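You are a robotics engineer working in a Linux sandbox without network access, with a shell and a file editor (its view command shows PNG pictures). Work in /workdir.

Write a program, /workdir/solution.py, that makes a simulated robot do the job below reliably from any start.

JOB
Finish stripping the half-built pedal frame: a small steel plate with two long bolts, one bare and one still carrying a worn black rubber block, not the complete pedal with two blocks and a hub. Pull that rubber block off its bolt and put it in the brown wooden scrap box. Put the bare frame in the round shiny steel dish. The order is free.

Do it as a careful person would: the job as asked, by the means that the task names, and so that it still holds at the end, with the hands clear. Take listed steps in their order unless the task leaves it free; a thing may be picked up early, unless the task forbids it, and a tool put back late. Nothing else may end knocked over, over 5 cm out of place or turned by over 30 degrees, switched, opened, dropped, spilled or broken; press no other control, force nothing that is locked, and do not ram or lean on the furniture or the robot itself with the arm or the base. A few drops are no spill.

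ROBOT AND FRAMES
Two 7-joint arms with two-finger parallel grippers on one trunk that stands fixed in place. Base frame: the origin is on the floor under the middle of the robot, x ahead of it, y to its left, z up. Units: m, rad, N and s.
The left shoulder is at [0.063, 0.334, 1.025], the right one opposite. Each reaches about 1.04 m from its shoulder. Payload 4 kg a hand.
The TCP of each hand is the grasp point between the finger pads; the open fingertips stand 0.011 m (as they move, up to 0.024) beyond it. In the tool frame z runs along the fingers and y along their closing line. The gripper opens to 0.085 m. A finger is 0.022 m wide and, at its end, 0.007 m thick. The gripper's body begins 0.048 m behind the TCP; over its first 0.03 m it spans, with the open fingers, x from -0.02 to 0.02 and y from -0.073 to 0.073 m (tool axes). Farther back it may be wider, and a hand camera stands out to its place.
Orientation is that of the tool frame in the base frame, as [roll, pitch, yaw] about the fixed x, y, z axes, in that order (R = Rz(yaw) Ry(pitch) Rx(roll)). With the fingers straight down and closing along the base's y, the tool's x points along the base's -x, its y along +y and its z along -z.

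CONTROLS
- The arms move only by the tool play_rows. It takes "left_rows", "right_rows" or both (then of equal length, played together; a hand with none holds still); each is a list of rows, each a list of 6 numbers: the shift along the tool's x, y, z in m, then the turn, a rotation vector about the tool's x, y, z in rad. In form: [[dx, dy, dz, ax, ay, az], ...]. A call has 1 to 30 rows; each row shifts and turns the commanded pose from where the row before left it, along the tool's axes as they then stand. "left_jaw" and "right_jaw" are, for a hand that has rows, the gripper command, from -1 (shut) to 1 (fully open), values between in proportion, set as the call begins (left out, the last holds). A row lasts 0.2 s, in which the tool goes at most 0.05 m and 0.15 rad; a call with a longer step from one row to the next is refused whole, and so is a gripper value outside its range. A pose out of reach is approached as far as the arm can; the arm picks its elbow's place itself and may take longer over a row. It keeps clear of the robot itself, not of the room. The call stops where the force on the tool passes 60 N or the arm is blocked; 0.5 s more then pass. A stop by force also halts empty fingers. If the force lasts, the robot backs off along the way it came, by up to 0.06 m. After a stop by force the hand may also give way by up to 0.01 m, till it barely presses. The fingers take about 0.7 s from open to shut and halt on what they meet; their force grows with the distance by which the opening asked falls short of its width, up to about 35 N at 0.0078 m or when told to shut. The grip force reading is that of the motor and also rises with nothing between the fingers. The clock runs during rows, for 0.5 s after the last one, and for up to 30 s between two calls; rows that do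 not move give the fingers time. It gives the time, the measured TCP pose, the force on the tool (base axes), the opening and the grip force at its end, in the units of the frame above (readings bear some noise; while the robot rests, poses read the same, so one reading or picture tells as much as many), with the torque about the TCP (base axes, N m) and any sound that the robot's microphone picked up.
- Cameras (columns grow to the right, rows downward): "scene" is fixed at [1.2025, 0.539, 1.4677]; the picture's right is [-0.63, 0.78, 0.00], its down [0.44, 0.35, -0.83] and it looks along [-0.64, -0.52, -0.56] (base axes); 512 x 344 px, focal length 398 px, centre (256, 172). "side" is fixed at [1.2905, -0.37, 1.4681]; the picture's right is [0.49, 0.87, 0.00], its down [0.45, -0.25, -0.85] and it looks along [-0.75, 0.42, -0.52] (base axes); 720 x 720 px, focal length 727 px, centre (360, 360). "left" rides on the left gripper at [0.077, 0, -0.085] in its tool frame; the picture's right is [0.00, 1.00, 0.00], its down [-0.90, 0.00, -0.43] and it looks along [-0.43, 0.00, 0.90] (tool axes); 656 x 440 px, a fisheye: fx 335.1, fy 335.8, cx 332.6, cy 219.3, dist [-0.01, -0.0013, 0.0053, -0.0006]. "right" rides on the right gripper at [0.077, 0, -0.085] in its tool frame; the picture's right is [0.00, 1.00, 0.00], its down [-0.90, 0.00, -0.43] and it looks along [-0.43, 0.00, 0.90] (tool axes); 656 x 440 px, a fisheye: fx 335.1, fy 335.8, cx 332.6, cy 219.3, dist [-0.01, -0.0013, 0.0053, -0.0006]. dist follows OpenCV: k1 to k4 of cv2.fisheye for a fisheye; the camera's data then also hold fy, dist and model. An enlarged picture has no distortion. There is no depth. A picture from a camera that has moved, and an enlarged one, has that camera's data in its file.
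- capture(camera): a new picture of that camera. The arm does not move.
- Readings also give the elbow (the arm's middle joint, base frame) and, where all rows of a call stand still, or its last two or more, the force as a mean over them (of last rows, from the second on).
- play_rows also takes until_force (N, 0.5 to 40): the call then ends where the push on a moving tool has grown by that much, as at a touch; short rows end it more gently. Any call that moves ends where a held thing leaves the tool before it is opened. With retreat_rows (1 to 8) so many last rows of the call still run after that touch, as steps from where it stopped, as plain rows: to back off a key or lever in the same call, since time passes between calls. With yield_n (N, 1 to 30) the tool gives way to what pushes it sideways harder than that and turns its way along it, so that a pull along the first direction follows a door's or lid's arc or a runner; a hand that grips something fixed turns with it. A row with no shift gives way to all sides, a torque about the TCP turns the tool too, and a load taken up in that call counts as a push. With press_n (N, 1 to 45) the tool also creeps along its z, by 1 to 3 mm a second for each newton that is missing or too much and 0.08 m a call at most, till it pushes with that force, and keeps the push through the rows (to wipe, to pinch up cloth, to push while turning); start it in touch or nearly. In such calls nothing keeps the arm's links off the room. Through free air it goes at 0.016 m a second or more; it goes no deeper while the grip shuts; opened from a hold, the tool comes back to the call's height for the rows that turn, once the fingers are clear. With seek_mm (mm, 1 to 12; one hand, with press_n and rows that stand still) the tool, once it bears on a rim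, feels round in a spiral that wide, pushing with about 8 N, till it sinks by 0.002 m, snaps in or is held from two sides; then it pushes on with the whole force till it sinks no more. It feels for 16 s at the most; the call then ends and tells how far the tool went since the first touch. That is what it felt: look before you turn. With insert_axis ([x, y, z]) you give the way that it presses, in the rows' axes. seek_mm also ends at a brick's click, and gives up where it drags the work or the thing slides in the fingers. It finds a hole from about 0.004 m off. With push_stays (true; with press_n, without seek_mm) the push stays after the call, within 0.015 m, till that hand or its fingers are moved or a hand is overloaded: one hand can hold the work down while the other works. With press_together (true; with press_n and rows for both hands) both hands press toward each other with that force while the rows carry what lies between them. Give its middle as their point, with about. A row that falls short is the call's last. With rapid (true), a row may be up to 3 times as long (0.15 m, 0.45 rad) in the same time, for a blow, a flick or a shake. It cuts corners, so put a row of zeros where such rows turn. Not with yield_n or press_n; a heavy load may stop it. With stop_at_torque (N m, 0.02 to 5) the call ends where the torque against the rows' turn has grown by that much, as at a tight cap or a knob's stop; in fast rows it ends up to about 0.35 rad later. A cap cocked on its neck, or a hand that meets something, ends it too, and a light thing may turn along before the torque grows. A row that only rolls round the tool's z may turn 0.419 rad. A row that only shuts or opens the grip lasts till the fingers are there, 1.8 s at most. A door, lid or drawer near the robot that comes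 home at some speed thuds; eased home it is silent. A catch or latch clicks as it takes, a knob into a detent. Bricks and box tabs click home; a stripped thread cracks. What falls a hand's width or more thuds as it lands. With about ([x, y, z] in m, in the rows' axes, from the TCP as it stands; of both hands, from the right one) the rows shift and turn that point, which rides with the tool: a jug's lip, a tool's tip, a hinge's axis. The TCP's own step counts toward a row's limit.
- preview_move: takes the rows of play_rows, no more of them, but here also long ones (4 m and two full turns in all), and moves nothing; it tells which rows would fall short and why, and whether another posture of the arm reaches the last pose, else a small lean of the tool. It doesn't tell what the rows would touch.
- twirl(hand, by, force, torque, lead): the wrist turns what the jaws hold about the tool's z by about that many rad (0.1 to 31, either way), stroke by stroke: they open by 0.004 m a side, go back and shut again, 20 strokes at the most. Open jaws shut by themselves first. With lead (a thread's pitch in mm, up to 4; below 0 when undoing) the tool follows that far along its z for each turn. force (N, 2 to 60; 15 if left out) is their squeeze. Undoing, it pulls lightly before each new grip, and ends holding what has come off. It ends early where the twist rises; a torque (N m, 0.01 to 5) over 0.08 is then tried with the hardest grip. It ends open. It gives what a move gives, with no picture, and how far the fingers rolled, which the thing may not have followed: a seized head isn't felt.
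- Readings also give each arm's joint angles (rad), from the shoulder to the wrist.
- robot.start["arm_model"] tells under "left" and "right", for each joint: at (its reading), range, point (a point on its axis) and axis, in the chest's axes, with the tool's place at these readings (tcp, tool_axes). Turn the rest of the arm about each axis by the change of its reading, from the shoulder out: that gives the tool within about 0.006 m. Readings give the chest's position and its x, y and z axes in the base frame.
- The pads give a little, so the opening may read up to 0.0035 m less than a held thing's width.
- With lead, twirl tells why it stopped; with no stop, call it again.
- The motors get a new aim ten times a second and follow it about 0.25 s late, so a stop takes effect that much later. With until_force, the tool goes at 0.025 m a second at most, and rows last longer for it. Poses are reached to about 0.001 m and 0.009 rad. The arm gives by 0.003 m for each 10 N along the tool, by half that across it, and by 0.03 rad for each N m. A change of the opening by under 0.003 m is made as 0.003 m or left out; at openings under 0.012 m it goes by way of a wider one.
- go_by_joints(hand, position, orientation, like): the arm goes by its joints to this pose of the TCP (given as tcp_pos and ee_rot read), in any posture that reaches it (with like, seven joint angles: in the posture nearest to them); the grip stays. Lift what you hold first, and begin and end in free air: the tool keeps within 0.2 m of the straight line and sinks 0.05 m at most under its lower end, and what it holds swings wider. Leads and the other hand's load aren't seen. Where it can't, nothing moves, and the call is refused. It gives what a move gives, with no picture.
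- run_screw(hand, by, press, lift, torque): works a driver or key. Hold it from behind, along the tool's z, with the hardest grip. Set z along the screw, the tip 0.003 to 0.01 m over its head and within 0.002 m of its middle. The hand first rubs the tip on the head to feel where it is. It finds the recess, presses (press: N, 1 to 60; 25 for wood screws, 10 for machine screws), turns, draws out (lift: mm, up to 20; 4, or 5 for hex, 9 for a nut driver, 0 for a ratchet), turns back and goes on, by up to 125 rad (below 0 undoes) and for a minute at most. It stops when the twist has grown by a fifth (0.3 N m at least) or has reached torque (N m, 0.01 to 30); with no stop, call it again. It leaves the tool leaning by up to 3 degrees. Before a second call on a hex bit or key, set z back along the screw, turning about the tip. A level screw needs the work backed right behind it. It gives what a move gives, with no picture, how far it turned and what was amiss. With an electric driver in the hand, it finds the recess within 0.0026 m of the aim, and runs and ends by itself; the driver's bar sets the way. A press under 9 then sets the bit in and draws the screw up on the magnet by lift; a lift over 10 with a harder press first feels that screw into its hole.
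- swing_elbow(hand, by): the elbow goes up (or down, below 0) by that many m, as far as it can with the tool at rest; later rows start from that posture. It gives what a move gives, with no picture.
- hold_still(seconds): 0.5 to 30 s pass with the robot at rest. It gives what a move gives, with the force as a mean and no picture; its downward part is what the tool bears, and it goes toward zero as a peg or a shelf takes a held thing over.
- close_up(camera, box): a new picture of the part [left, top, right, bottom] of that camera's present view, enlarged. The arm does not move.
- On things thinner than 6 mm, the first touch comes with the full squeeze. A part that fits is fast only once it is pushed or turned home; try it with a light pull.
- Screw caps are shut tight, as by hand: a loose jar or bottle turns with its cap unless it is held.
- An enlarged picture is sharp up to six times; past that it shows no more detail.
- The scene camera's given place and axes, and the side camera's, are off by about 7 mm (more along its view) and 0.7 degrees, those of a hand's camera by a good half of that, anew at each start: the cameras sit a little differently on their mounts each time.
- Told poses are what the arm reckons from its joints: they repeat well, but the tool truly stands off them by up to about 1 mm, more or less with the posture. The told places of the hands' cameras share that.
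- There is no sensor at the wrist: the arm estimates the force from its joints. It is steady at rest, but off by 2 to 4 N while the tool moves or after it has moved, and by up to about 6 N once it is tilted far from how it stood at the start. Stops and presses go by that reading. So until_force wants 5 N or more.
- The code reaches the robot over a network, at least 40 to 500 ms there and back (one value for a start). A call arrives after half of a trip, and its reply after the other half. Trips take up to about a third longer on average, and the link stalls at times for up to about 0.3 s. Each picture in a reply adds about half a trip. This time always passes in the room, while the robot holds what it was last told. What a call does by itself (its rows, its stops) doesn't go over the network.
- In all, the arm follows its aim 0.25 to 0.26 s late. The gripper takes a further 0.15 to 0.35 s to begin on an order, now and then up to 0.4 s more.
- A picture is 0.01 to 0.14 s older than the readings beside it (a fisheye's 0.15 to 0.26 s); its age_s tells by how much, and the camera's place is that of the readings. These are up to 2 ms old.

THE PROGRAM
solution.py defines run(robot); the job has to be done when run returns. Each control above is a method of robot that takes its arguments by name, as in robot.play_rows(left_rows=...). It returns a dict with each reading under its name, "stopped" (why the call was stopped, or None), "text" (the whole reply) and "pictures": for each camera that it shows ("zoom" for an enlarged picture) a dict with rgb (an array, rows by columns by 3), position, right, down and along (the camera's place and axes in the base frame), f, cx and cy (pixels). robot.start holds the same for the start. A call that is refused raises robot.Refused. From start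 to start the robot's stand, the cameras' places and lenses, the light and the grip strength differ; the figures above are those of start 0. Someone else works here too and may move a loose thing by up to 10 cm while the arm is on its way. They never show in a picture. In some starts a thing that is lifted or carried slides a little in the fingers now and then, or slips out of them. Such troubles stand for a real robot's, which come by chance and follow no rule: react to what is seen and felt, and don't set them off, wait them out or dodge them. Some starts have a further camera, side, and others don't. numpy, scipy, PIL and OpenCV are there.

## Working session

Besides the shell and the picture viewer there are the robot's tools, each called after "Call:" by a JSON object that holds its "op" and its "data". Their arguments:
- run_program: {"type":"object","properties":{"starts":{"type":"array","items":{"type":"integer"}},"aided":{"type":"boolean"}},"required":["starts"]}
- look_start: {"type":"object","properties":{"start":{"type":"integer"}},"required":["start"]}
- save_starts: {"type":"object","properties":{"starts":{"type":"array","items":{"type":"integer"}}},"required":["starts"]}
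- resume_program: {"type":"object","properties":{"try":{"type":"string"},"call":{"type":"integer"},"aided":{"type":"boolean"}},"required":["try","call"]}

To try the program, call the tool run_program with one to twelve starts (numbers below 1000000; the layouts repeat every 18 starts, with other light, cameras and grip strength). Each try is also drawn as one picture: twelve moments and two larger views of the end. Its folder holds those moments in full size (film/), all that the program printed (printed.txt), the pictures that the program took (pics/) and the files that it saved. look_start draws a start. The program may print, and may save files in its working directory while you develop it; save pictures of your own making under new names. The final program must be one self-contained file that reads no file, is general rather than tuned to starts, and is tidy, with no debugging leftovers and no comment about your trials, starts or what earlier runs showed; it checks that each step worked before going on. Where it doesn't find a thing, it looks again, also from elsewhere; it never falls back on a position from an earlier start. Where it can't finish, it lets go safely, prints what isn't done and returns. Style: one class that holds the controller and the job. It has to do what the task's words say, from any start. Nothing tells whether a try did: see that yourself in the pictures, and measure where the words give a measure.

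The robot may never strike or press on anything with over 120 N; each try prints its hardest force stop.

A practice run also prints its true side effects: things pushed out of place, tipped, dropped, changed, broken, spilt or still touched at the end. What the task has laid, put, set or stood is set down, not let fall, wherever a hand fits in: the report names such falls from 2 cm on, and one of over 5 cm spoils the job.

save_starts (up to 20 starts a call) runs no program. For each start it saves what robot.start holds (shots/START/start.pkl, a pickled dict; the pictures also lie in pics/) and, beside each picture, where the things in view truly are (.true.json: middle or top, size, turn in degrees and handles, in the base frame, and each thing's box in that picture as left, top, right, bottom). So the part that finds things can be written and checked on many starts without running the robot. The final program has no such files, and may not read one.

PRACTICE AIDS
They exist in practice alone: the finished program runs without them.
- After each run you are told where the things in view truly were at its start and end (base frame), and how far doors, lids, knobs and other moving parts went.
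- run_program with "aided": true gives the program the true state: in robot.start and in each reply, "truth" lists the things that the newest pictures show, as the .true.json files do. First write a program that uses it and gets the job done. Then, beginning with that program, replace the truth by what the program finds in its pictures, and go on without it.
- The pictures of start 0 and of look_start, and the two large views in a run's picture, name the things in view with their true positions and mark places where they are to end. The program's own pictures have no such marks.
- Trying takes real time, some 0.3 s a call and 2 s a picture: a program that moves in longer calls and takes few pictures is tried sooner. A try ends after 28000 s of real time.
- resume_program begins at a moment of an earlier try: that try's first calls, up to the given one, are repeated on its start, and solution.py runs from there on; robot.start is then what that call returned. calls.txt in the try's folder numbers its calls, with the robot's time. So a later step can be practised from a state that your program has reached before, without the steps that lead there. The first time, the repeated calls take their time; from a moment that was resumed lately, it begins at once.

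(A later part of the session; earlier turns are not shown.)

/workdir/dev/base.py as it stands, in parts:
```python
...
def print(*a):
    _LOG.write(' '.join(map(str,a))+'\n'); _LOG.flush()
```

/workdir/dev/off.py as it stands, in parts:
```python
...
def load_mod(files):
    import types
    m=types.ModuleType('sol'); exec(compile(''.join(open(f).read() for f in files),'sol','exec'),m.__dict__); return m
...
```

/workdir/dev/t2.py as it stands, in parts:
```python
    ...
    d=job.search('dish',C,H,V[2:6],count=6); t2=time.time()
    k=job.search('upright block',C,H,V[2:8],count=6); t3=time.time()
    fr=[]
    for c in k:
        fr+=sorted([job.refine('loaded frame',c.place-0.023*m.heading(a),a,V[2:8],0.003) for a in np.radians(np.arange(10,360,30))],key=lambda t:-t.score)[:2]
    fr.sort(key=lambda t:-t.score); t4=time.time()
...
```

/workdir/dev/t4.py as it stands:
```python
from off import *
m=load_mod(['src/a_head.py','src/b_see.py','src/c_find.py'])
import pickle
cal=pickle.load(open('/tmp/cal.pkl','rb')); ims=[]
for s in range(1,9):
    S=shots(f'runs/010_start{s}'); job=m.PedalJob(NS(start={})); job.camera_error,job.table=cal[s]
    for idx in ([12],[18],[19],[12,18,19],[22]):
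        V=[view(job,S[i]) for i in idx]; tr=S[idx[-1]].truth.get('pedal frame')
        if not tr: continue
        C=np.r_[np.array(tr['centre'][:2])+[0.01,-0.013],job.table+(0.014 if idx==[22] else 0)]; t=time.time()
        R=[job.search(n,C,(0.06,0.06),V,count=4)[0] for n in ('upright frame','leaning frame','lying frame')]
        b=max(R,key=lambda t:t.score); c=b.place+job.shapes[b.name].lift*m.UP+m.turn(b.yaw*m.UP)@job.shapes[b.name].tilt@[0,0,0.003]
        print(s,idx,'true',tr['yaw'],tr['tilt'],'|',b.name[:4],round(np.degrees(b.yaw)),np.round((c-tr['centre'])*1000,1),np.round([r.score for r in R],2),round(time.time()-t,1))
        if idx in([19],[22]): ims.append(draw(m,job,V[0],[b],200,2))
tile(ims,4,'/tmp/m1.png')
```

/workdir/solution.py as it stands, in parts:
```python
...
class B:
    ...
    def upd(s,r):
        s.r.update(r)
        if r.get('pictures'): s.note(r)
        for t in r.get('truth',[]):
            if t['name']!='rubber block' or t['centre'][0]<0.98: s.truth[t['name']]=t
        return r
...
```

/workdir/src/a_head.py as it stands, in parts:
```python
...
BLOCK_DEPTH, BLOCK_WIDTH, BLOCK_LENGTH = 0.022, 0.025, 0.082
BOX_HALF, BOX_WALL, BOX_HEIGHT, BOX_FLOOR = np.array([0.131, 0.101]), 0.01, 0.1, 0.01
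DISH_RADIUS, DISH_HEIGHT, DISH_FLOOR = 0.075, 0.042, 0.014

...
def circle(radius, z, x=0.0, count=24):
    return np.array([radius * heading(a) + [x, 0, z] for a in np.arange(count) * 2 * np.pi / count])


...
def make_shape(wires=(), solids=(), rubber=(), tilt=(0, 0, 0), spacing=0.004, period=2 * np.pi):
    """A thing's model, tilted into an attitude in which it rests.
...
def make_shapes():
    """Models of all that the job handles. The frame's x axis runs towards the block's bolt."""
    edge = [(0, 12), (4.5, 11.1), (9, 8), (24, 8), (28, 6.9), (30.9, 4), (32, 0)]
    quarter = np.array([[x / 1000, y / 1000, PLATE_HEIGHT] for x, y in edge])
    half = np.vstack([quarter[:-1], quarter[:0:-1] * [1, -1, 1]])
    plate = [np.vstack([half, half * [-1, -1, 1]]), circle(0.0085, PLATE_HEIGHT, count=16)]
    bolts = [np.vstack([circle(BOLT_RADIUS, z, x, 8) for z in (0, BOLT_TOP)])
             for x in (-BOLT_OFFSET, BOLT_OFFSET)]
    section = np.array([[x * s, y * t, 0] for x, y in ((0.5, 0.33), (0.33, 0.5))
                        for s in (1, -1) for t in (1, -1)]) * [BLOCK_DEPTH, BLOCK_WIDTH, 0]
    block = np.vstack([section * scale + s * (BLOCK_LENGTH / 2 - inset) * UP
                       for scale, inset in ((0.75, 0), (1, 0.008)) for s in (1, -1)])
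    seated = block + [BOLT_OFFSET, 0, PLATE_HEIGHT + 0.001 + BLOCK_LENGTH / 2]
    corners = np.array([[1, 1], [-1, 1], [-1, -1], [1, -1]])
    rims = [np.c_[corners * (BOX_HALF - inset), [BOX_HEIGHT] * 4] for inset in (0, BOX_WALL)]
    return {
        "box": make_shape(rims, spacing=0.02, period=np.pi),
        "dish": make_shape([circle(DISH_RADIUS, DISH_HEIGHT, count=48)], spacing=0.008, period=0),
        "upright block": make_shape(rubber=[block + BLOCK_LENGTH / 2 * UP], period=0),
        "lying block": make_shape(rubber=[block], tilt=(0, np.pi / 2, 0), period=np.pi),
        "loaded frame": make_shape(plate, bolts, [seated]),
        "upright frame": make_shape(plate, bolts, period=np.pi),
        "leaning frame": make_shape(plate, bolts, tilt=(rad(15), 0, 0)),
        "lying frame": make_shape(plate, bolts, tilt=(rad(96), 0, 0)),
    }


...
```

View /tmp/m1.png

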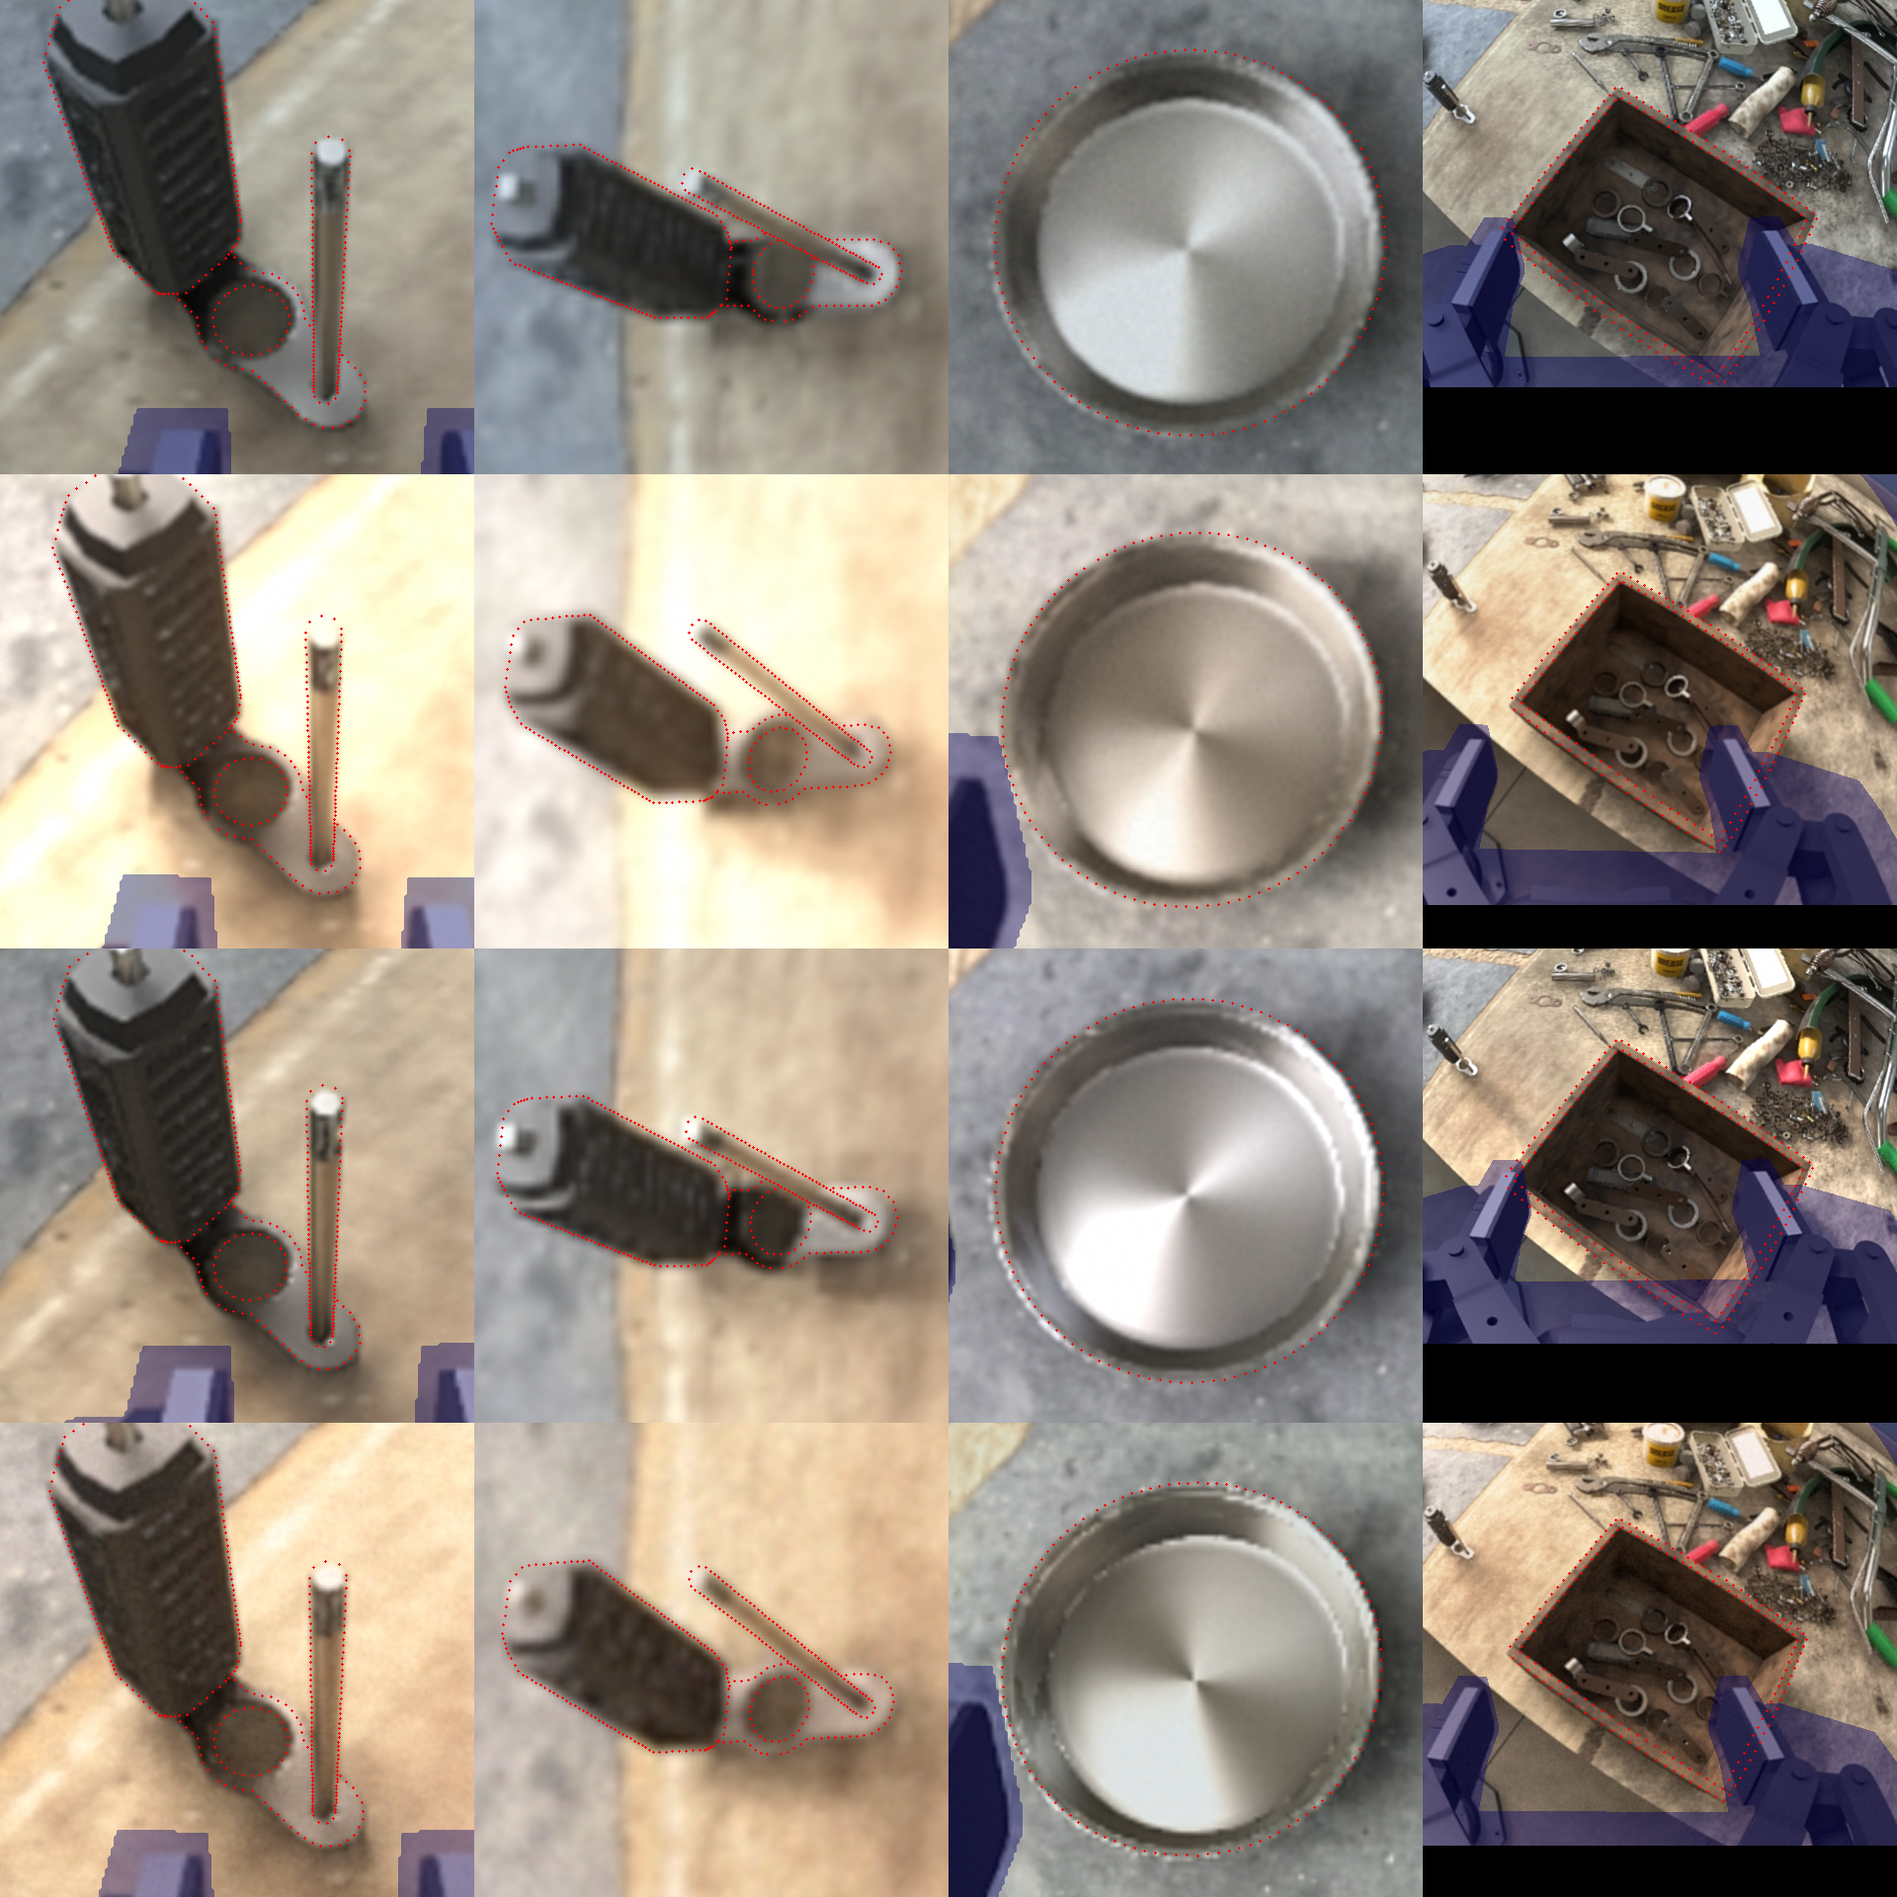

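```bash
cd /workdir && python - <<'E'
s=open('src/a_head.py').read()
s=s.replace("np.array([0.131, 0.101])","np.array([0.13, 0.1])").replace("DISH_RADIUS, DISH_HEIGHT, DISH_FLOOR = 0.075, 0.042, 0.014","DISH_RADIUS, DISH_HEIGHT, DISH_FLOOR_RADIUS, DISH_FLOOR = 0.0745, 0.041, 0.063, 0.014")
s=s.replace('''make_shape([circle(DISH_RADIUS, DISH_HEIGHT, count=48)], spacing=0.008, period=0),''','''make_shape([circle(DISH_RADIUS, DISH_HEIGHT, count=48),
                            circle(DISH_FLOOR_RADIUS, DISH_FLOOR, count=48)], spacing=0.008, period=0),''')
open('src/a_head.py','w').write(s)
s=open('dev/t4.py').read()
s=s.replace("([12],[18],[19],[12,18,19],[22])","([12],[19],[12,18,19],[22])").replace("        V=[view","        if max(idx)>=len(S): continue\n        V=[view").replace("200,2","160,2").replace("ims,4","ims,5")
open('dev/t4.py','w').write(s)
E
python dev/t4.py
```

```text
1 [12] true -90.0 0 | upri 90 [-0.6 -1.3  0.4] [1.03 0.45 0.42] 0.7
1 [19] true -90.0 0 | upri 90 [-1.6 -1.7  0.4] [0.75 0.38 0.57] 0.7
1 [12, 18, 19] true -90.0 0 | upri 90 [-1.5 -2.   0.4] [0.75 0.24 0.32] 2.1
1 [22] true -90.0 0 | upri 90 [-0.7 -1.8  0.4] [0.59 0.4  0.42] 0.6
2 [12] true -96.0 96 | lyin 85 [-1.  -2.1  0.3] [0.27 0.43 0.77] 0.6
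2 [19] true -96.0 96 | lean -160 [34.3 31.1 -8.2] [0.44 0.63 0.58] 0.7
2 [12, 18, 19] true -96.0 96 | lyin 85 [-0.7 -2.   0.3] [0.18 0.23 0.6 ] 2.2
3 [12] true -80.0 15 | lean -80 [-1.4  1.2 -0.2] [0.25 0.76 0.5 ] 0.6
3 [19] true -80.0 15 | lean -180 [-34.   22.4  -0.2] [0.35 0.74 0.51] 0.7
3 [12, 18, 19] true -80.0 15 | lean -79 [-1.5  0.1 -0.2] [0.22 0.7  0.33] 2.1
3 [22] true -82.0 15 | lean -76 [62.3 55.1 -0.2] [0.35 0.56 0.41] 0.6
4 [12] true -80.0 15 | lean -80 [-0.6 -1.2  0.2] [0.21 0.76 0.42] 0.6
4 [19] true -80.0 15 | lean -80 [-1.2 -0.5  0.2] [0.38 0.72 0.56] 0.7
4 [12, 18, 19] true -80.0 15 | lean -79 [-0.9 -0.7  0.2] [0.19 0.64 0.3 ] 2.4
4 [22] true -81.0 15 | lean -83 [-0.2 -0.5  0.2] [0.29 0.57 0.4 ] 0.7
5 [12] true -87.0 58 | lyin 106 [ 5.6 -0.7 -0.8] [0.21 0.43 0.54] 0.6
5 [19] true -87.0 65 | lyin 176 [69.9 18.6 -1.8] [0.38 0.47 0.52] 0.8
5 [12, 18, 19] true -87.0 65 | lyin 105 [-7.3 -0.  -1.8] [0.18 0.23 0.36] 2.2
5 [22] true -86.0 73 | lyin 88 [-4.6 -0.7 -1.8] [0.55 0.43 0.57] 0.6
6 [12] true -90.0 0 | upri 90 [ 1.3 -0.6 -0.1] [1.05 0.47 0.49] 0.6
6 [19] true -90.0 0 | upri 90 [-0.2  0.2 -0.1] [0.74 0.45 0.43] 0.8
6 [12, 18, 19] true -90.0 0 | upri 90 [-0.  -2.  -0.1] [0.79 0.3  0.34] 2.1
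6 [22] true -90.0 0 | upri 90 [-0.   0.3 -0.1] [0.61 0.51 0.45] 0.6
7 [12] true -82.0 15 | lean -82 [-1.4 -1.7 -0.3] [0.22 0.78 0.4 ] 0.6
7 [19] true -82.0 15 | lean -83 [-1.3 -1.2 -0.3] [0.44 0.83 0.58] 0.7
7 [12, 18, 19] true -82.0 15 | lean -82 [-1.5 -1.6 -0.3] [0.24 0.77 0.28] 2.1
7 [22] true -85.0 15 | lean -86 [-0.9 -2.7 -0.3] [0.26 0.61 0.45] 0.6
8 [12] true -80.0 15 | lean -79 [ 0.5  0.3 -0.8] [0.22 0.85 0.5 ] 0.6
8 [19] true -80.0 15 | lean -79 [ 0.1  1.2 -0.8] [0.34 0.66 0.57] 0.7
8 [12, 18, 19] true -80.0 15 | lean -79 [ 0.2  0.8 -0.8] [0.2  0.7  0.32] 2.2
8 [22] true -82.0 15 | lean -74 [62.8 57.8 -0.8] [0.39 0.59 0.42] 0.7
```

View /tmp/m1.png

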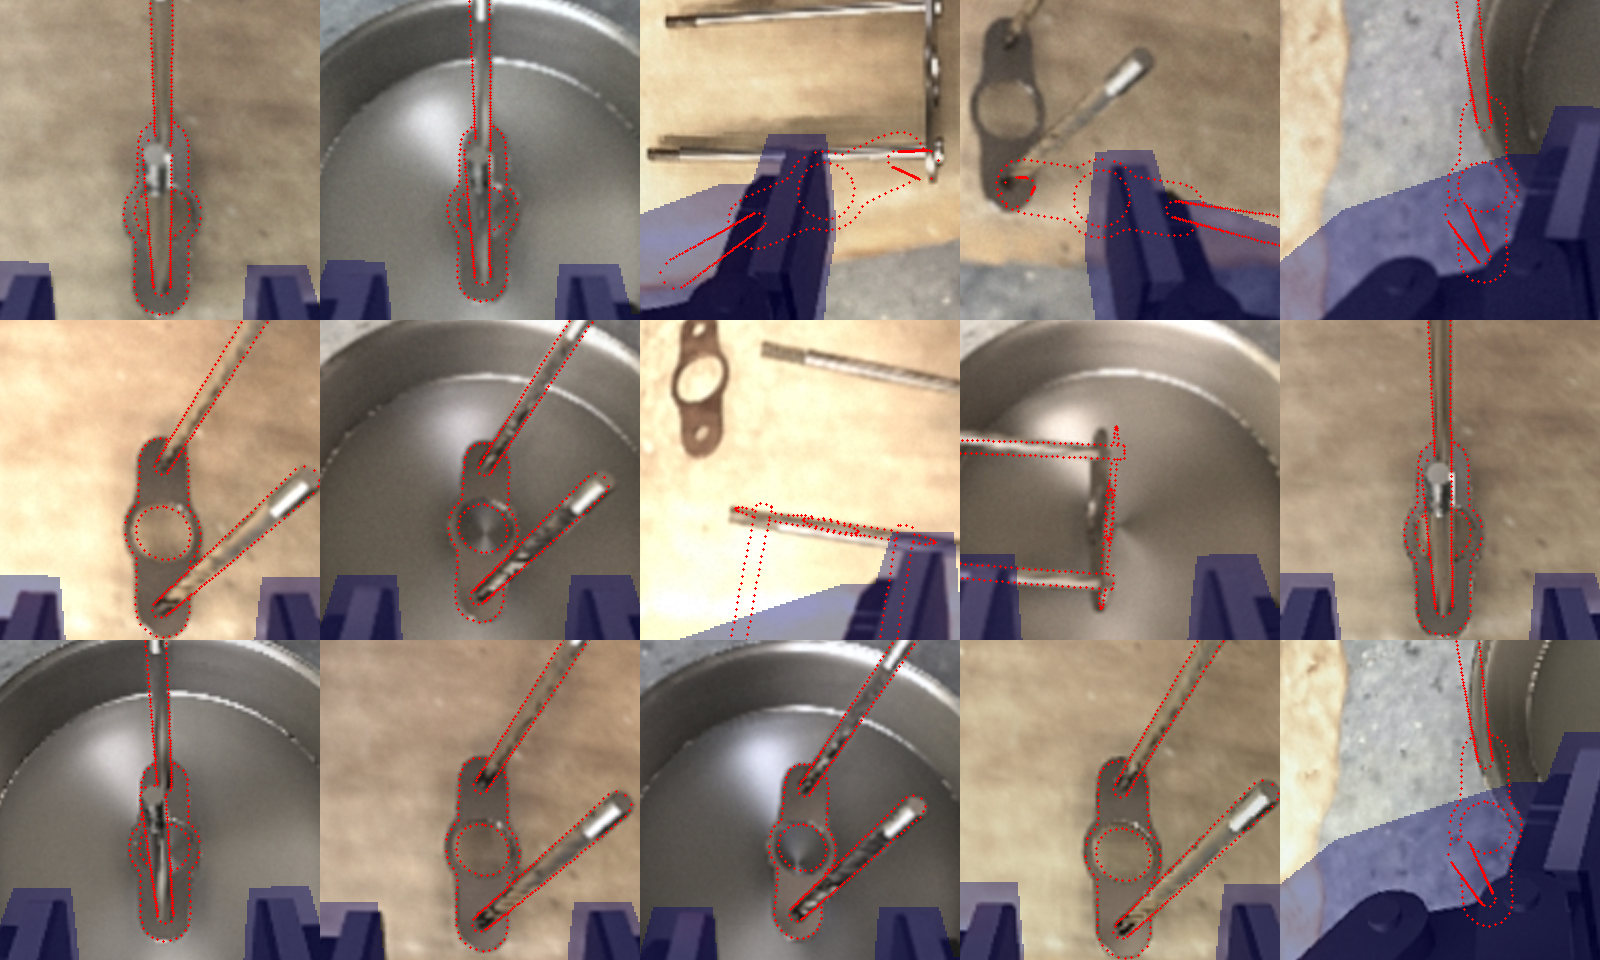

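```bash
cd /workdir && python - <<'E'
import pickle,numpy as np
for s in (0,7,13,22):
    d=pickle.load(open(f'shots/{s}/start.pkl','rb')); print(d['left_joint angles'],d['right_joint angles'],d['left_tcp_pos'],d['right_tcp_pos'])
a=d['arm_model']
for h in a:
    print(h,{k:(v if k!='joints' else v[-1]) for k,v in a[h].items()} if isinstance(a[h],dict) else a[h])
E
```

```text
[0.665, -0.024, 0.183, 1.335, 0.003, 1.831, 2.662] [0.651, 0.168, -0.003, 1.36, 0.002, 1.616, 2.487] [0.322, 0.1934, 1.217] [0.3637, -0.0956, 1.1442]
[0.176, 0.096, -0.45, 1.41, 0.038, 1.644, 2.52] [0.593, 0.106, -0.01, 1.384, 0.0, 1.651, 2.538] [0.3485, 0.1406, 1.1581] [0.354, -0.1259, 1.1589]
[-0.073, 0.18, -0.525, 1.335, 0.091, 1.649, 2.704] [0.546, 0.07, -0.012, 1.288, 0.002, 1.785, 2.583] [0.4128, 0.2027, 1.1553] [0.3448, -0.1511, 1.2016]
[-0.318, 0.185, -0.792, 1.36, 0.133, 1.649, 2.686] [0.602, 0.154, -0.044, 1.272, 0.007, 1.716, 2.498] [0.4056, 0.2158, 1.1556] [0.3609, -0.1064, 1.1761]
left {'at': [-0.31748, 0.18535, -0.79151, 1.35961, 0.13177, 1.65003, 2.68693], 'range': [[-3.05433, 3.05433], [-2.19911, 2.19911], [-3.05433, 3.05433], [0.03491, 2.53073], [-3.05433, 3.05433], [-2.04204, 2.04204], [-3.05433, 3.05433]], 'point': [[0.06, 0.33, -0.1284], [0.0583, 0.3351, 0.0], [0.0932, 0.3533, 0.2068], [0.1272, 0.3597, 0.4144], [0.311, 0.2628, 0.4318], [0.4058, 0.2163, 0.4402], [0.4057, 0.216, 0.2727]], 'axis': [[0.0, 0.0, -1.0], [-0.3122, 0.95, 0.0], [0.1752, 0.0576, 0.9829], [0.4449, 0.8859, -0.1312], [0.8955, -0.438, 0.0794], [0.4394, 0.8983, -0.0002], [0.0002, -0.0003, -1.0]], 'slides': [False, False, False, False, False, False, False], 'tcp': [0.4058, 0.216, 0.1307], 'tool_axes': [[-1.0, 0.0002, -0.0002], [0.0002, 1.0, -0.0003], [0.0002, -0.0003, -1.0]]}
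right {'at': [0.60179, 0.15429, -0.04276, 1.27235, 0.00646, 1.71583, 2.49844], 'range': [[-3.05433, 3.05433], [-2.19911, 2.19911], [-3.05433, 3.05433], [0.03491, 2.53073], [-3.05433, 3.05433], [-2.04204, 2.04204], [-3.05433, 3.05433]], 'point': [[0.06, -0.33, -0.1284], [0.063, -0.3344, 0.0], [0.0933, -0.3214, 0.2079], [0.1162, -0.298, 0.4158], [0.2774, -0.1692, 0.4458], [0.3612, -0.1062, 0.461], [0.361, -0.1061, 0.2936]], 'axis': [[0.0, 0.0, 1.0], [-0.5661, 0.8244, 0.0], [-0.1267, -0.087, -0.9881], [-0.6004, 0.7997, 0.0066], [-0.792, -0.5934, -0.1438], [-0.5997, 0.8003, 0.0002], [0.0008, 0.0003, 1.0]], 'slides': [False, False, False, False, False, False, False], 'tcp': [0.3608, -0.1062, 0.1515], 'tool_axes': [[-1.0, 0.0001, 0.0008], [0.0001, 1.0, -0.0003], [-0.0008, -0.0003, -1.0]]}
```

```bash
cd /workdir && cat > src/a_head.py <<'E'
"""Strip the half-built pedal frame: rubber block into the scrap box, bare frame into the dish.

The right hand holds the frame down by its bare bolt while the left hand pulls the block off.
The block is handed to the right hand, which lays it in the box; the left hand then takes the
frame by its plate and stands it in the dish. Everything is found with the two hand cameras, by
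fitting the outlines of the things to the edges in the pictures.
"""
from itertools import combinations, product
from types import SimpleNamespace

import cv2
import numpy as np
from scipy.ndimage import maximum_filter
from scipy.optimize import least_squares
from scipy.spatial.transform import Rotation

rad = np.radians
UP = np.array([0.0, 0.0, 1.0])
SIDE = {"left": 1, "right": -1}
OTHER = {"left": "right", "right": "left"}

# The robot (m). Places are those of the left side; the right side mirrors them.
FULL_OPENING = 0.085
PAD_HALF = 0.011
SHOULDER = np.array([0.063, 0.334, 1.025])
WRIST_BACK, WRIST_REACH = 0.31, 0.725
CAMERA_PLACE, CAMERA_AXIS = np.array([0.077, 0, -0.085]), np.array([-0.43, 0, 0.9])

# Poses of the left hand: x, y, height over the table (m), azimuth and pitch (degrees).
SURVEY_POSES = [(0.56, 0.17, 0.33, 0, 55), (0.62, 0.3, 0.3, -35, 45), (0.68, 0.3, 0.25, -80, 25)]
PARK_POSE = (0.52, 0.4, 0.3, -20, 50)
TRAVEL_HEIGHT = 0.19
WORKSPACE_MIDDLE, WORKSPACE_HALF = (0.73, 0.0), (0.27, 0.56)

# The things (m).
BOLT_OFFSET, BOLT_RADIUS, BOLT_TOP = 0.023, 0.0025, 0.094
PLATE_HEIGHT, PLATE_WIDTH = 0.003, 0.024
BLOCK_DEPTH, BLOCK_WIDTH, BLOCK_LENGTH = 0.022, 0.025, 0.082
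BOX_HALF, BOX_WALL, BOX_HEIGHT, BOX_FLOOR = np.array([0.13, 0.1]), 0.01, 0.1, 0.01
DISH_RADIUS, DISH_HEIGHT, DISH_FLOOR_RADIUS, DISH_FLOOR = 0.0745, 0.041, 0.063, 0.014

# The looks of the block and of the bare frame, and the score from which an outline counts as seen.
BLOCKS = ("loaded frame", "lying block", "upright block")
FRAMES = ("upright frame", "leaning frame", "lying frame")
GOOD_FIT = {"box": 0.6, "dish": 0.6, "loaded frame": 0.66, "lying block": 0.6, "upright block": 0.6,
            "upright frame": 0.48, "leaning frame": 0.48, "lying frame": 0.45}

# Openings between which the shut fingers have hold of something.
GRIP_WIDTHS = {"bolt": (0.003, 0.007), "block": (0.018, 0.031),
               "plate edges": (0.013, 0.028), "plate faces": (0.0008, 0.007)}
MAX_SETBACKS = 10


class Setback(Exception):
    """A step did not work."""


def turn(vector):
    """Rotation matrix of a rotation vector."""
    return Rotation.from_rotvec(vector).as_matrix()


def heading(angle):
    """Level unit vector with this azimuth."""
    return np.array([np.cos(angle), np.sin(angle), 0.0])


def wrap(angle):
    return (angle + np.pi) % (2 * np.pi) - np.pi


def aim(azimuth, pitch):
    """Tool axes that point along an azimuth, pitched down, with the camera on top."""
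    z = np.cos(pitch) * heading(azimuth) - np.sin(pitch) * UP
    y = heading(azimuth - np.pi / 2)
    return np.column_stack([np.cross(y, z), y, z])


def azimuth_of(axes):
    return np.arctan2(axes[0, 1], -axes[1, 1])


def lattice(*ranges, count=2):
    """Evenly spaced points that fill a cuboid."""
    return np.array(list(product(*(np.linspace(*r, count) for r in ranges))))


def circle(radius, z, x=0.0, count=48):
    return np.array([radius * heading(a) + [x, 0, z] for a in np.arange(count) * 2 * np.pi / count])


def fingertip(opening):
    """How far the fingertips stand beyond the TCP."""
    return 0.024 - 0.013 * (max(opening, 0) / FULL_OPENING) ** 1.5


def corner_pose(corner, axes, opening):
    """The tool's pose that puts the lower corner of the fingertips at a point."""
    return corner - axes @ [-PAD_HALF, 0, fingertip(opening)], axes


def hand_parts(opening):
    """The hand as convex clouds of points in the tool frame: six finger parts, palm, the rest."""
    tip, gap = fingertip(opening), opening / 2
    finger = [lattice((-PAD_HALF, PAD_HALF), (gap, gap + 0.008), (tip - 0.038, tip), count=3)]
    joints = [lattice((-0.012, 0.012), (gap, gap + 0.013), (tip - 0.02, tip - 0.018)),
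              lattice((-0.02, 0.02), (gap, gap + 0.031), (tip - 0.058, tip - 0.045)),
              lattice((-0.02, 0.02), (0.01, 0.068), (-0.092, -0.073))]
    finger += [np.linspace(a, b, 4).reshape(-1, 3) for a, b in zip(joints, joints[1:])]
    body = [((-0.02, 0.02), (-0.04, 0.04), (-0.085, -0.052)),
            ((-0.038, 0.038), (-0.04, 0.04), (-0.2, -0.085)),
            ((-0.054, -0.037), (-0.016, 0.016), (-0.124, -0.087)),
            ((0.038, 0.099), (-0.015, 0.015), (-0.12, -0.086)),
            ((0.035, 0.078), (-0.045, 0.045), (-0.169, -0.142)),
            ((-0.045, 0.045), (-0.045, 0.045), (-0.35, -0.2))]
    return [p * [1, s, 1] for p in finger for s in (1, -1)] + [lattice(*b, count=5) for b in body]


def make_shape(wires=(), solids=(), rubber=(), tilt=(0, 0, 0), spacing=0.004, period=2 * np.pi):
    """A thing's model in an attitude in which it rests, with its origin on the surface below it.

    Wires are closed edges, solids are convex, and rubber is a solid that looks dark. The anchor
    is the point by which the thing is taken; the period is the turn after which it looks the same.
    """
    anchor = np.zeros(3)
    parts = [p @ turn(tilt).T for p in (*wires, *solids, *rubber)]
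    if np.any(tilt):
        low, high = np.vstack(parts).min(axis=0), np.vstack(parts).max(axis=0)
        shift = np.r_[(low + high)[:2] / 2, low[2]]
        parts, anchor = [p - shift for p in parts], turn(tilt) @ (PLATE_HEIGHT * UP if wires else anchor) - shift
    cloud = [np.linspace(p, np.roll(p, 1 if i < len(wires) else 8, axis=0), 2 + 120 // len(p))
             for i, p in enumerate(parts)]
    return SimpleNamespace(wires=parts[:len(wires)], solids=parts[len(wires):], anchor=anchor,
                           dark=[0] * len(solids) + [1] * len(rubber), spacing=spacing, period=period,
                           cloud=np.vstack([c.reshape(-1, 3) for c in cloud]))


def make_shapes():
    """Models of all that the job handles. The frame's x axis runs towards the block's bolt."""
    edge = [(0, 12), (4.5, 11.1), (9, 8), (24, 8), (28, 6.9), (30.9, 4), (32, 0)]
    quarter = np.array([[x / 1000, y / 1000, PLATE_HEIGHT] for x, y in edge])
    half = np.vstack([quarter[:-1], quarter[:0:-1] * [1, -1, 1]])
    plate = [np.vstack([half, half * [-1, -1, 1]]), circle(0.0085, PLATE_HEIGHT, count=16)]
    bolts = [np.vstack([circle(BOLT_RADIUS, z, x, 8) for z in (0, BOLT_TOP)])
             for x in (-BOLT_OFFSET, BOLT_OFFSET)]
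    section = np.array([[x * s, y * t, 0] for x, y in ((0.5, 0.33), (0.33, 0.5))
                        for s in (1, -1) for t in (1, -1)]) * [BLOCK_DEPTH, BLOCK_WIDTH, 0]
    block = np.vstack([section * scale + s * (BLOCK_LENGTH / 2 - inset) * UP
                       for scale, inset in ((0.75, 0), (1, 0.008)) for s in (1, -1)])
    seated = block + [BOLT_OFFSET, 0, PLATE_HEIGHT + 0.001 + BLOCK_LENGTH / 2]
    corners = np.array([[1, 1], [-1, 1], [-1, -1], [1, -1]])
    box = [np.c_[corners * (BOX_HALF - inset), [BOX_HEIGHT] * 4] for inset in (0, BOX_WALL)]
    dish = [circle(DISH_RADIUS, DISH_HEIGHT), circle(DISH_FLOOR_RADIUS, DISH_FLOOR)]
    return {
        "box": make_shape(box, spacing=0.02, period=np.pi),
        "dish": make_shape(dish, spacing=0.008, period=0),
        "loaded frame": make_shape(plate, bolts, [seated]),
        "upright block": make_shape(rubber=[block + BLOCK_LENGTH / 2 * UP], period=np.pi / 2),
        "lying block": make_shape(rubber=[block], tilt=(0, np.pi / 2, 0), period=np.pi),
        "upright frame": make_shape(plate, bolts, period=np.pi),
        "leaning frame": make_shape(plate, bolts, tilt=(rad(15), 0, 0)),
        "lying frame": make_shape(plate, bolts, tilt=(rad(96), 0, 0)),
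    }


def project(view, points):
    """Pixel positions of points in a fisheye picture."""
    local = (np.asarray(points, np.float32) - np.float32(view.origin)) @ np.float32(view.axes)
    radius = np.hypot(local[..., 0], local[..., 1]) + 1e-9
    angle = np.minimum(np.arctan2(radius, local[..., 2]), 1.6)
    square = angle * angle
    k1, k2, k3, k4 = view.distortion
    scale = angle * (1 + square * (k1 + square * (k2 + square * (k3 + square * k4)))) / radius
    return local[..., :2] * scale[..., None] * view.focus + view.centre


def sample(image, pixels):
    """Values of an image at an array (rows, columns, 2) of pixel positions; zero outside it."""
    return cv2.remap(image, np.float32(pixels), None, cv2.INTER_LINEAR)


def blur(image, sigma):
    return cv2.GaussianBlur(image, (0, 0), sigma)


def mount(view, error):
    """Place a view's camera: its told pose plus the mounting error (a shift and a turn)."""
    view.origin = view.told_origin + view.told_axes @ error[:3]
    view.axes = view.told_axes @ turn(error[3:])


def top_view(view, height, step):
    """A level plane ahead of the robot as a view shows it: texture, where it is valid, points."""
    x, y = np.meshgrid(np.arange(0.4, 1.15, step), np.arange(-0.65, 0.65, step))
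    points = np.float32(np.dstack([x, y, np.full_like(x, height)]))
    pixels = project(view, points)
    texture = sample(blur(view.log_rgb.mean(axis=2), step / 0.003), pixels)
    texture = blur(texture, 1) - blur(texture, 6)
    texture /= np.sqrt(blur(texture ** 2, 8) + 1e-4)
    near = np.linalg.norm(points - view.origin, axis=2) < 2 * (view.origin[2] - height)
    valid = cv2.erode(np.uint8(near & (sample(view.clear, pixels) > 0.99)), np.ones((9, 9), np.uint8))
    return SimpleNamespace(view=view, texture=texture, valid=valid, points=points)


def shared_spots(first, second):
    """Spots that two top views both show: for each view, the rays to them in its camera's axes."""
    a, b = (np.uint8(np.clip(128 + 45 * top.texture, 0, 255)) for top in (first, second))
    here = cv2.goodFeaturesToTrack(a, 250, 0.01, 14, mask=first.valid & second.valid, blockSize=15)
    if here is None:
        return None
    there = cv2.calcOpticalFlowPyrLK(a, b, here, None, winSize=(25, 25), maxLevel=2)[0]
    likeness = [cv2.matchTemplate(cv2.getRectSubPix(a, (25, 25), p), cv2.getRectSubPix(b, (25, 25), q),
                                  cv2.TM_CCOEFF_NORMED)[0, 0] for p, q in zip(here[:, 0], there[:, 0])]
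    good = (np.array(likeness) > 0.7) & (sample(second.valid, there)[:, 0] > 0)
    if not good.any():
        return None
    return [(top.view, (sample(top.points, spots[good])[:, 0] - top.view.origin) @ top.view.axes)
            for top, spots in ((first, here), (second, there))]


def edge_map(view, sigma):
    """Per pixel, scaled by the local contrast: the edge's direction (doubled) and its slope."""
    if sigma not in view.edges:
        smooth = blur(view.log_rgb, 1.0)
        gx, gy = (cv2.Sobel(smooth, -1, *order, scale=1 / 8) for order in ((1, 0), (0, 1)))
        spread = np.sqrt(max(sigma ** 2 - 1, 0.1))
        xx, xy, yy = (blur(a.mean(axis=2), spread) for a in (gx * gx, gx * gy, gy * gy))
        energy = 0.5 * (xx + yy + blur(xx + yy, 2.5 * sigma)) + 0.012 ** 2
        slopes = [blur(g.mean(axis=2), spread) / np.sqrt(energy) for g in (gx, gy)]
        view.edges[sigma] = np.dstack([(xx - yy) / energy, 2 * xy / energy, *slopes]) * view.clear[..., None]
    return view.edges[sigma]


def outline(shape, yaw, place, view, thinning=1):
    """Points along the outline that a shape shows in a view, with weights for the edge map."""
    axes = turn(yaw * UP)
    ahead = (place - view.origin) / np.linalg.norm(place - view.origin)
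    across = np.cross(view.axes[:, 1], ahead)
    plane = np.column_stack([across, np.cross(ahead, across)])

    def flatten(points):
        return (points - view.origin) @ plane / ((points - view.origin) @ ahead)[:, None]

    solids = [solid @ axes.T + place for solid in shape.solids]
    hulls = [s[cv2.convexHull(np.float32(flatten(s)), returnPoints=False)[:, 0]] for s in solids]
    loops = hulls + [wire @ axes.T + place for wire in shape.wires]
    sides = np.vstack([np.roll(loop, -1, axis=0) - loop for loop in loops])
    lengths = np.linalg.norm(sides, axis=1) + 1e-9
    ends = np.cumsum(lengths)
    marks = np.arange(shape.spacing / 2, ends[-1], shape.spacing * thinning)
    index = np.searchsorted(ends, marks)
    along = sides[index] / lengths[index, None]
    points = np.vstack(loops)[index] + sides[index] - along * (ends[index] - marks)[:, None]
    owners = np.repeat(np.arange(len(loops)), [len(loop) for loop in loops])[index]
    shown = np.ones(len(points), bool)
    for number, hull in enumerate(map(flatten, hulls)):
        side, offset = np.roll(hull, -1, axis=0) - hull, flatten(points)[:, None] - hull
        covered = (side[:, 0] * offset[..., 1] > side[:, 1] * offset[..., 0]).all(axis=1)
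        shown &= ~covered | (owners == number)
    tangent = project(view, points + 0.002 * along) - project(view, points)
    normal = np.arctan2(-tangent[:, 0], tangent[:, 1])
    signed = 0.5 * np.array(shape.dark + [0] * len(shape.wires))[owners]
    weights = np.column_stack([np.cos(2 * normal) * (1 - signed), np.sin(2 * normal) * (1 - signed),
                               np.cos(normal) * signed, np.sin(normal) * signed])
    return np.float32(points[shown]), np.float32(weights[shown])


def match(shape, yaw, place, shifts, views, sigma=1.0, thinning=1):
    """How well a shape's outline lies on the edges in the views, for each shift of its place."""
    total, seen, count = 0.0, 0.0, 0
    for view in views:
        points, weights = outline(shape, yaw, place, view, thinning)
        pixels = project(view, points + np.float32(shifts)[:, None])
        total += sample(edge_map(view, sigma), pixels).reshape(len(shifts), -1) @ weights.ravel()
        seen += sample(view.clear, pixels).sum(axis=1)
        count += len(points)
    return total / np.maximum(seen, 0.65 * count)
E
cat > src/b_see.py <<'E'


class PedalJob:
    """Controls the robot and does the job."""

    def __init__(self, robot):
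        self.robot = robot
        self.readings = dict(robot.start)
        self.shapes = make_shapes()
        self.camera_error = {hand: np.zeros(6) for hand in SIDE}
        self.table = None
        self.first_views = []
        self.postures = {}
        self.things = {}
        self.held = {}
        self.to_do = {"block": "the rubber block is not in the scrap box",
                      "frame": "the bare frame is not in the dish"}

    # ------------------------------------------------------------------ readings

    def call(self, control, **arguments):
        reply = getattr(self.robot, control)(**arguments)
        self.readings.update(reply)
        return reply

    def position(self, hand):
        return np.array(self.readings[f"{hand}_tcp_pos"])

    def axes(self, hand):
        return Rotation.from_euler("xyz", self.readings[f"{hand}_ee_rot"]).as_matrix()

    def opening(self, hand):
        return self.readings[f"{hand}_gripper_width"]

    # ------------------------------------------------------------------ moving

    def move(self, hand, position, axes=None, step=0.035, until_force=None):
        """Go straight to a pose. Tells whether a touch ended the move before that."""
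        start, start_axes = self.position(hand), self.axes(hand)
        swing = np.zeros(3) if axes is None else Rotation.from_matrix(start_axes.T @ axes).as_rotvec()
        count = int(max(np.linalg.norm(position - start) / step, np.linalg.norm(swing) / 0.12)) + 1
        rows = [(np.r_[(position - start) @ start_axes @ turn(swing * i / count), swing] / count).tolist()
                for i in range(count)]
        guard = {"until_force": until_force} if until_force else {}
        for first in range(0, count, 30):
            stopped = self.call("play_rows", **{f"{hand}_rows": rows[first:first + 30]}, **guard)["stopped"]
            self.check_grips(stopped)
            if stopped and until_force:
                return True
            if stopped:
                raise Setback(stopped)
        return False

    def reached(self, hand, position, axes):
        miss = Rotation.from_matrix(self.axes(hand).T @ axes).magnitude()
        return np.linalg.norm(self.position(hand) - position) < 0.006 and miss < 0.05

    def go(self, hand, position, axes, step=0.035, until_force=None):
        """Go straight to a pose through free air, and make sure of getting there."""
        if self.move(hand, position, axes, step, until_force) or not self.reached(hand, position, axes):
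            raise Setback(f"the {hand} hand did not get to where it was sent")

    def shift(self, hand, by, step=0.01):
        self.move(hand, self.position(hand) + by, step=step)

    def rise(self, hand, height):
        """Go up, if need be, till the TCP is that high over the table."""
        missing = self.table + height - self.position(hand)[2]
        if missing > 0.003:
            self.shift(hand, missing * UP, step=0.02)

    def travel(self, hand, position, axes, height=TRAVEL_HEIGHT):
        """Go to a pose by way of a height that is clear of the things on the table."""
        self.rise(hand, height)
        above = np.r_[position[:2], max(position[2], self.table + height)]
        self.move(hand, above, axes)
        if not self.reached(hand, above, axes):
            self.rise(hand, TRAVEL_HEIGHT + 0.06)
            self.call("go_by_joints", hand=hand, like=self.postures[hand],
                      position=[*above[:2], max(above[2], self.table + TRAVEL_HEIGHT + 0.06)],
                      orientation=Rotation.from_matrix(axes).as_euler("xyz").tolist())
        if not self.reached(hand, position, axes):
            self.go(hand, position, axes)

    def take_pose(self, hand, pose):
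        x, y, height, azimuth, pitch = pose
        self.travel(hand, np.array([x, y * SIDE[hand], self.table + height]),
                    aim(rad(azimuth) * SIDE[hand], rad(pitch)))

    def roll_cameras_up(self):
        """Give each wrist half a turn, the way that its last joint has room for."""
        rows = {}
        for hand in SIDE:
            arm = self.robot.start["arm_model"][hand]
            way = -np.sign(arm["at"][-1] * (np.array(arm["axis"][-1]) @ self.axes(hand)[:, 2]))
            rows[f"{hand}_rows"] = [[0, 0, 0, 0, 0, float(way) * np.pi / 8]] * 8
        self.call("play_rows", **rows)
        self.postures = {hand: self.readings[f"{hand}_joint angles"] for hand in SIDE}

    def touch_down(self, hand, depth):
        """Lower the hand till it meets something at the same height twice, then ease off."""
        goal, last = self.position(hand) - depth * UP, np.inf
        for _ in range(8):
            if not self.move(hand, goal, step=0.0012, until_force=6):
                break
            height = self.position(hand)[2]
            if abs(height - last) < 0.0015:
                self.shift(hand, 0.001 * UP)
                return
            last = height
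            self.shift(hand, 0.004 * UP)
        raise Setback(f"the {hand} hand felt nothing firm below it")

    def set_opening(self, hand, opening):
        self.call("play_rows", **{f"{hand}_rows": [[0] * 6], f"{hand}_jaw": 2 * opening / FULL_OPENING - 1})

    def grip(self, hand, part, **notes):
        """Shut the fingers and make sure that they have hold of the part."""
        before = self.opening(hand)
        self.set_opening(hand, 0)
        self.held[hand] = SimpleNamespace(part=part, **notes)
        if not self.holds(hand):
            self.release(hand, before)
            raise Setback(f"the {hand} hand missed the {part}")

    def holds(self, hand):
        narrowest, widest = GRIP_WIDTHS[self.held[hand].part]
        return narrowest < self.opening(hand) < widest

    def check_grips(self, stopped):
        """Raise a setback if something has left the fingers; after a stop they first get time to shut."""
        if stopped and self.held:
            self.call("hold_still", seconds=0.5)
        for hand in list(self.held):
            if not self.holds(hand):
                raise Setback(f"the {hand} hand lost the {self.held.pop(hand).part}")

    def release(self, hand, opening):
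        self.held.pop(hand, None)
        self.set_opening(hand, opening)

    def back_off(self, hand):
        """Draw the fingers back from between the things that they stand at."""
        self.shift(hand, 0.015 * UP - 0.075 * self.axes(hand)[:, 2], step=0.012)

    def fits(self, hand, position, axes, opening=0.04, spare=(), margin=0.012):
        """Whether a pose is in reach and keeps the hand clear of the known things, but those spared."""
        wrist = position - WRIST_BACK * axes[:, 2]
        if np.linalg.norm(wrist - SHOULDER * [1, SIDE[hand], 1]) > WRIST_REACH:
            return False
        if not rad(-60) < -SIDE[hand] * azimuth_of(axes) < rad(135):
            return False
        points = np.vstack(hand_parts(opening)) @ axes.T + position
        points = points[points[:, 2] < self.table + BOX_HEIGHT + margin]
        for key, thing in self.things.items():
            gaps = points[:, None] - (self.shapes[thing.name].cloud @ turn(thing.yaw * UP).T + thing.place)
            if key not in spare and ((np.hypot(gaps[..., 0], gaps[..., 1]) < margin) & (gaps[..., 2] < margin)).any():
                return False
        return True

    # ------------------------------------------------------------------ seeing

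    def make_view(self, hand, picture):
        """A hand camera's picture with its geometry and a mask of what the hands leave clear."""
        view = SimpleNamespace(
            hand=hand, edges={}, log_rgb=np.log(np.float32(picture["rgb"]) + 15),
            told_origin=np.array(picture["position"]),
            told_axes=np.column_stack([picture[k] for k in ("right", "down", "along")]),
            focus=np.float32([picture["f"], picture["fy"]]),
            centre=np.float32([picture["cx"], picture["cy"]]), distortion=[float(k) for k in picture["dist"]])
        mount(view, self.camera_error[hand])
        rows, columns = np.indices(view.log_rgb.shape[:2])
        hidden = np.uint8(np.hypot(columns - view.centre[0], rows - view.centre[1]) > 1.02 * view.focus[0])
        for owner in SIDE:
            for part in hand_parts(self.opening(owner))[:7 if owner == hand else None]:
                cloud = part @ self.axes(owner).T + self.position(owner)
                cloud = cloud[(cloud - view.origin) @ view.axes[:, 2] > 0.01]
                if len(cloud):
                    cv2.fillConvexPoly(hidden, cv2.convexHull(np.int32(project(view, cloud))), 1)
        margin = 9 if self.camera_error[hand].any() else 27
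        view.clear = np.float32(1 - cv2.dilate(hidden, np.ones((margin, margin), np.uint8)))
        return view

    def look(self, hand):
        return self.make_view(hand, self.call("capture", camera=hand)["pictures"][hand])

    def survey(self):
        """Views of the whole workspace, taken by the hands that are empty."""
        views = []
        for hand in SIDE:
            if hand not in self.held:
                for pose in SURVEY_POSES:
                    self.take_pose(hand, pose)
                    views.append(self.look(hand))
                self.take_pose(hand, PARK_POSE)
        return views

    def find_table(self, views):
        """Take the height of the level plane on which the views agree best as the table's."""
        def agreement(height):
            tops = [top_view(view, height, 0.005) for view in views]
            return sum((a.texture * b.texture * a.valid * b.valid).sum() for a, b in combinations(tops, 2))

        self.table = max(np.arange(0.55, min(view.origin[2] for view in views) - 0.2, 0.006), key=agreement)

    def calibrate(self, views):
        """Fit the cameras' mounting errors and the table's height to spots seen in two views."""
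        tops = [top_view(view, self.table, 0.0015) for view in views]
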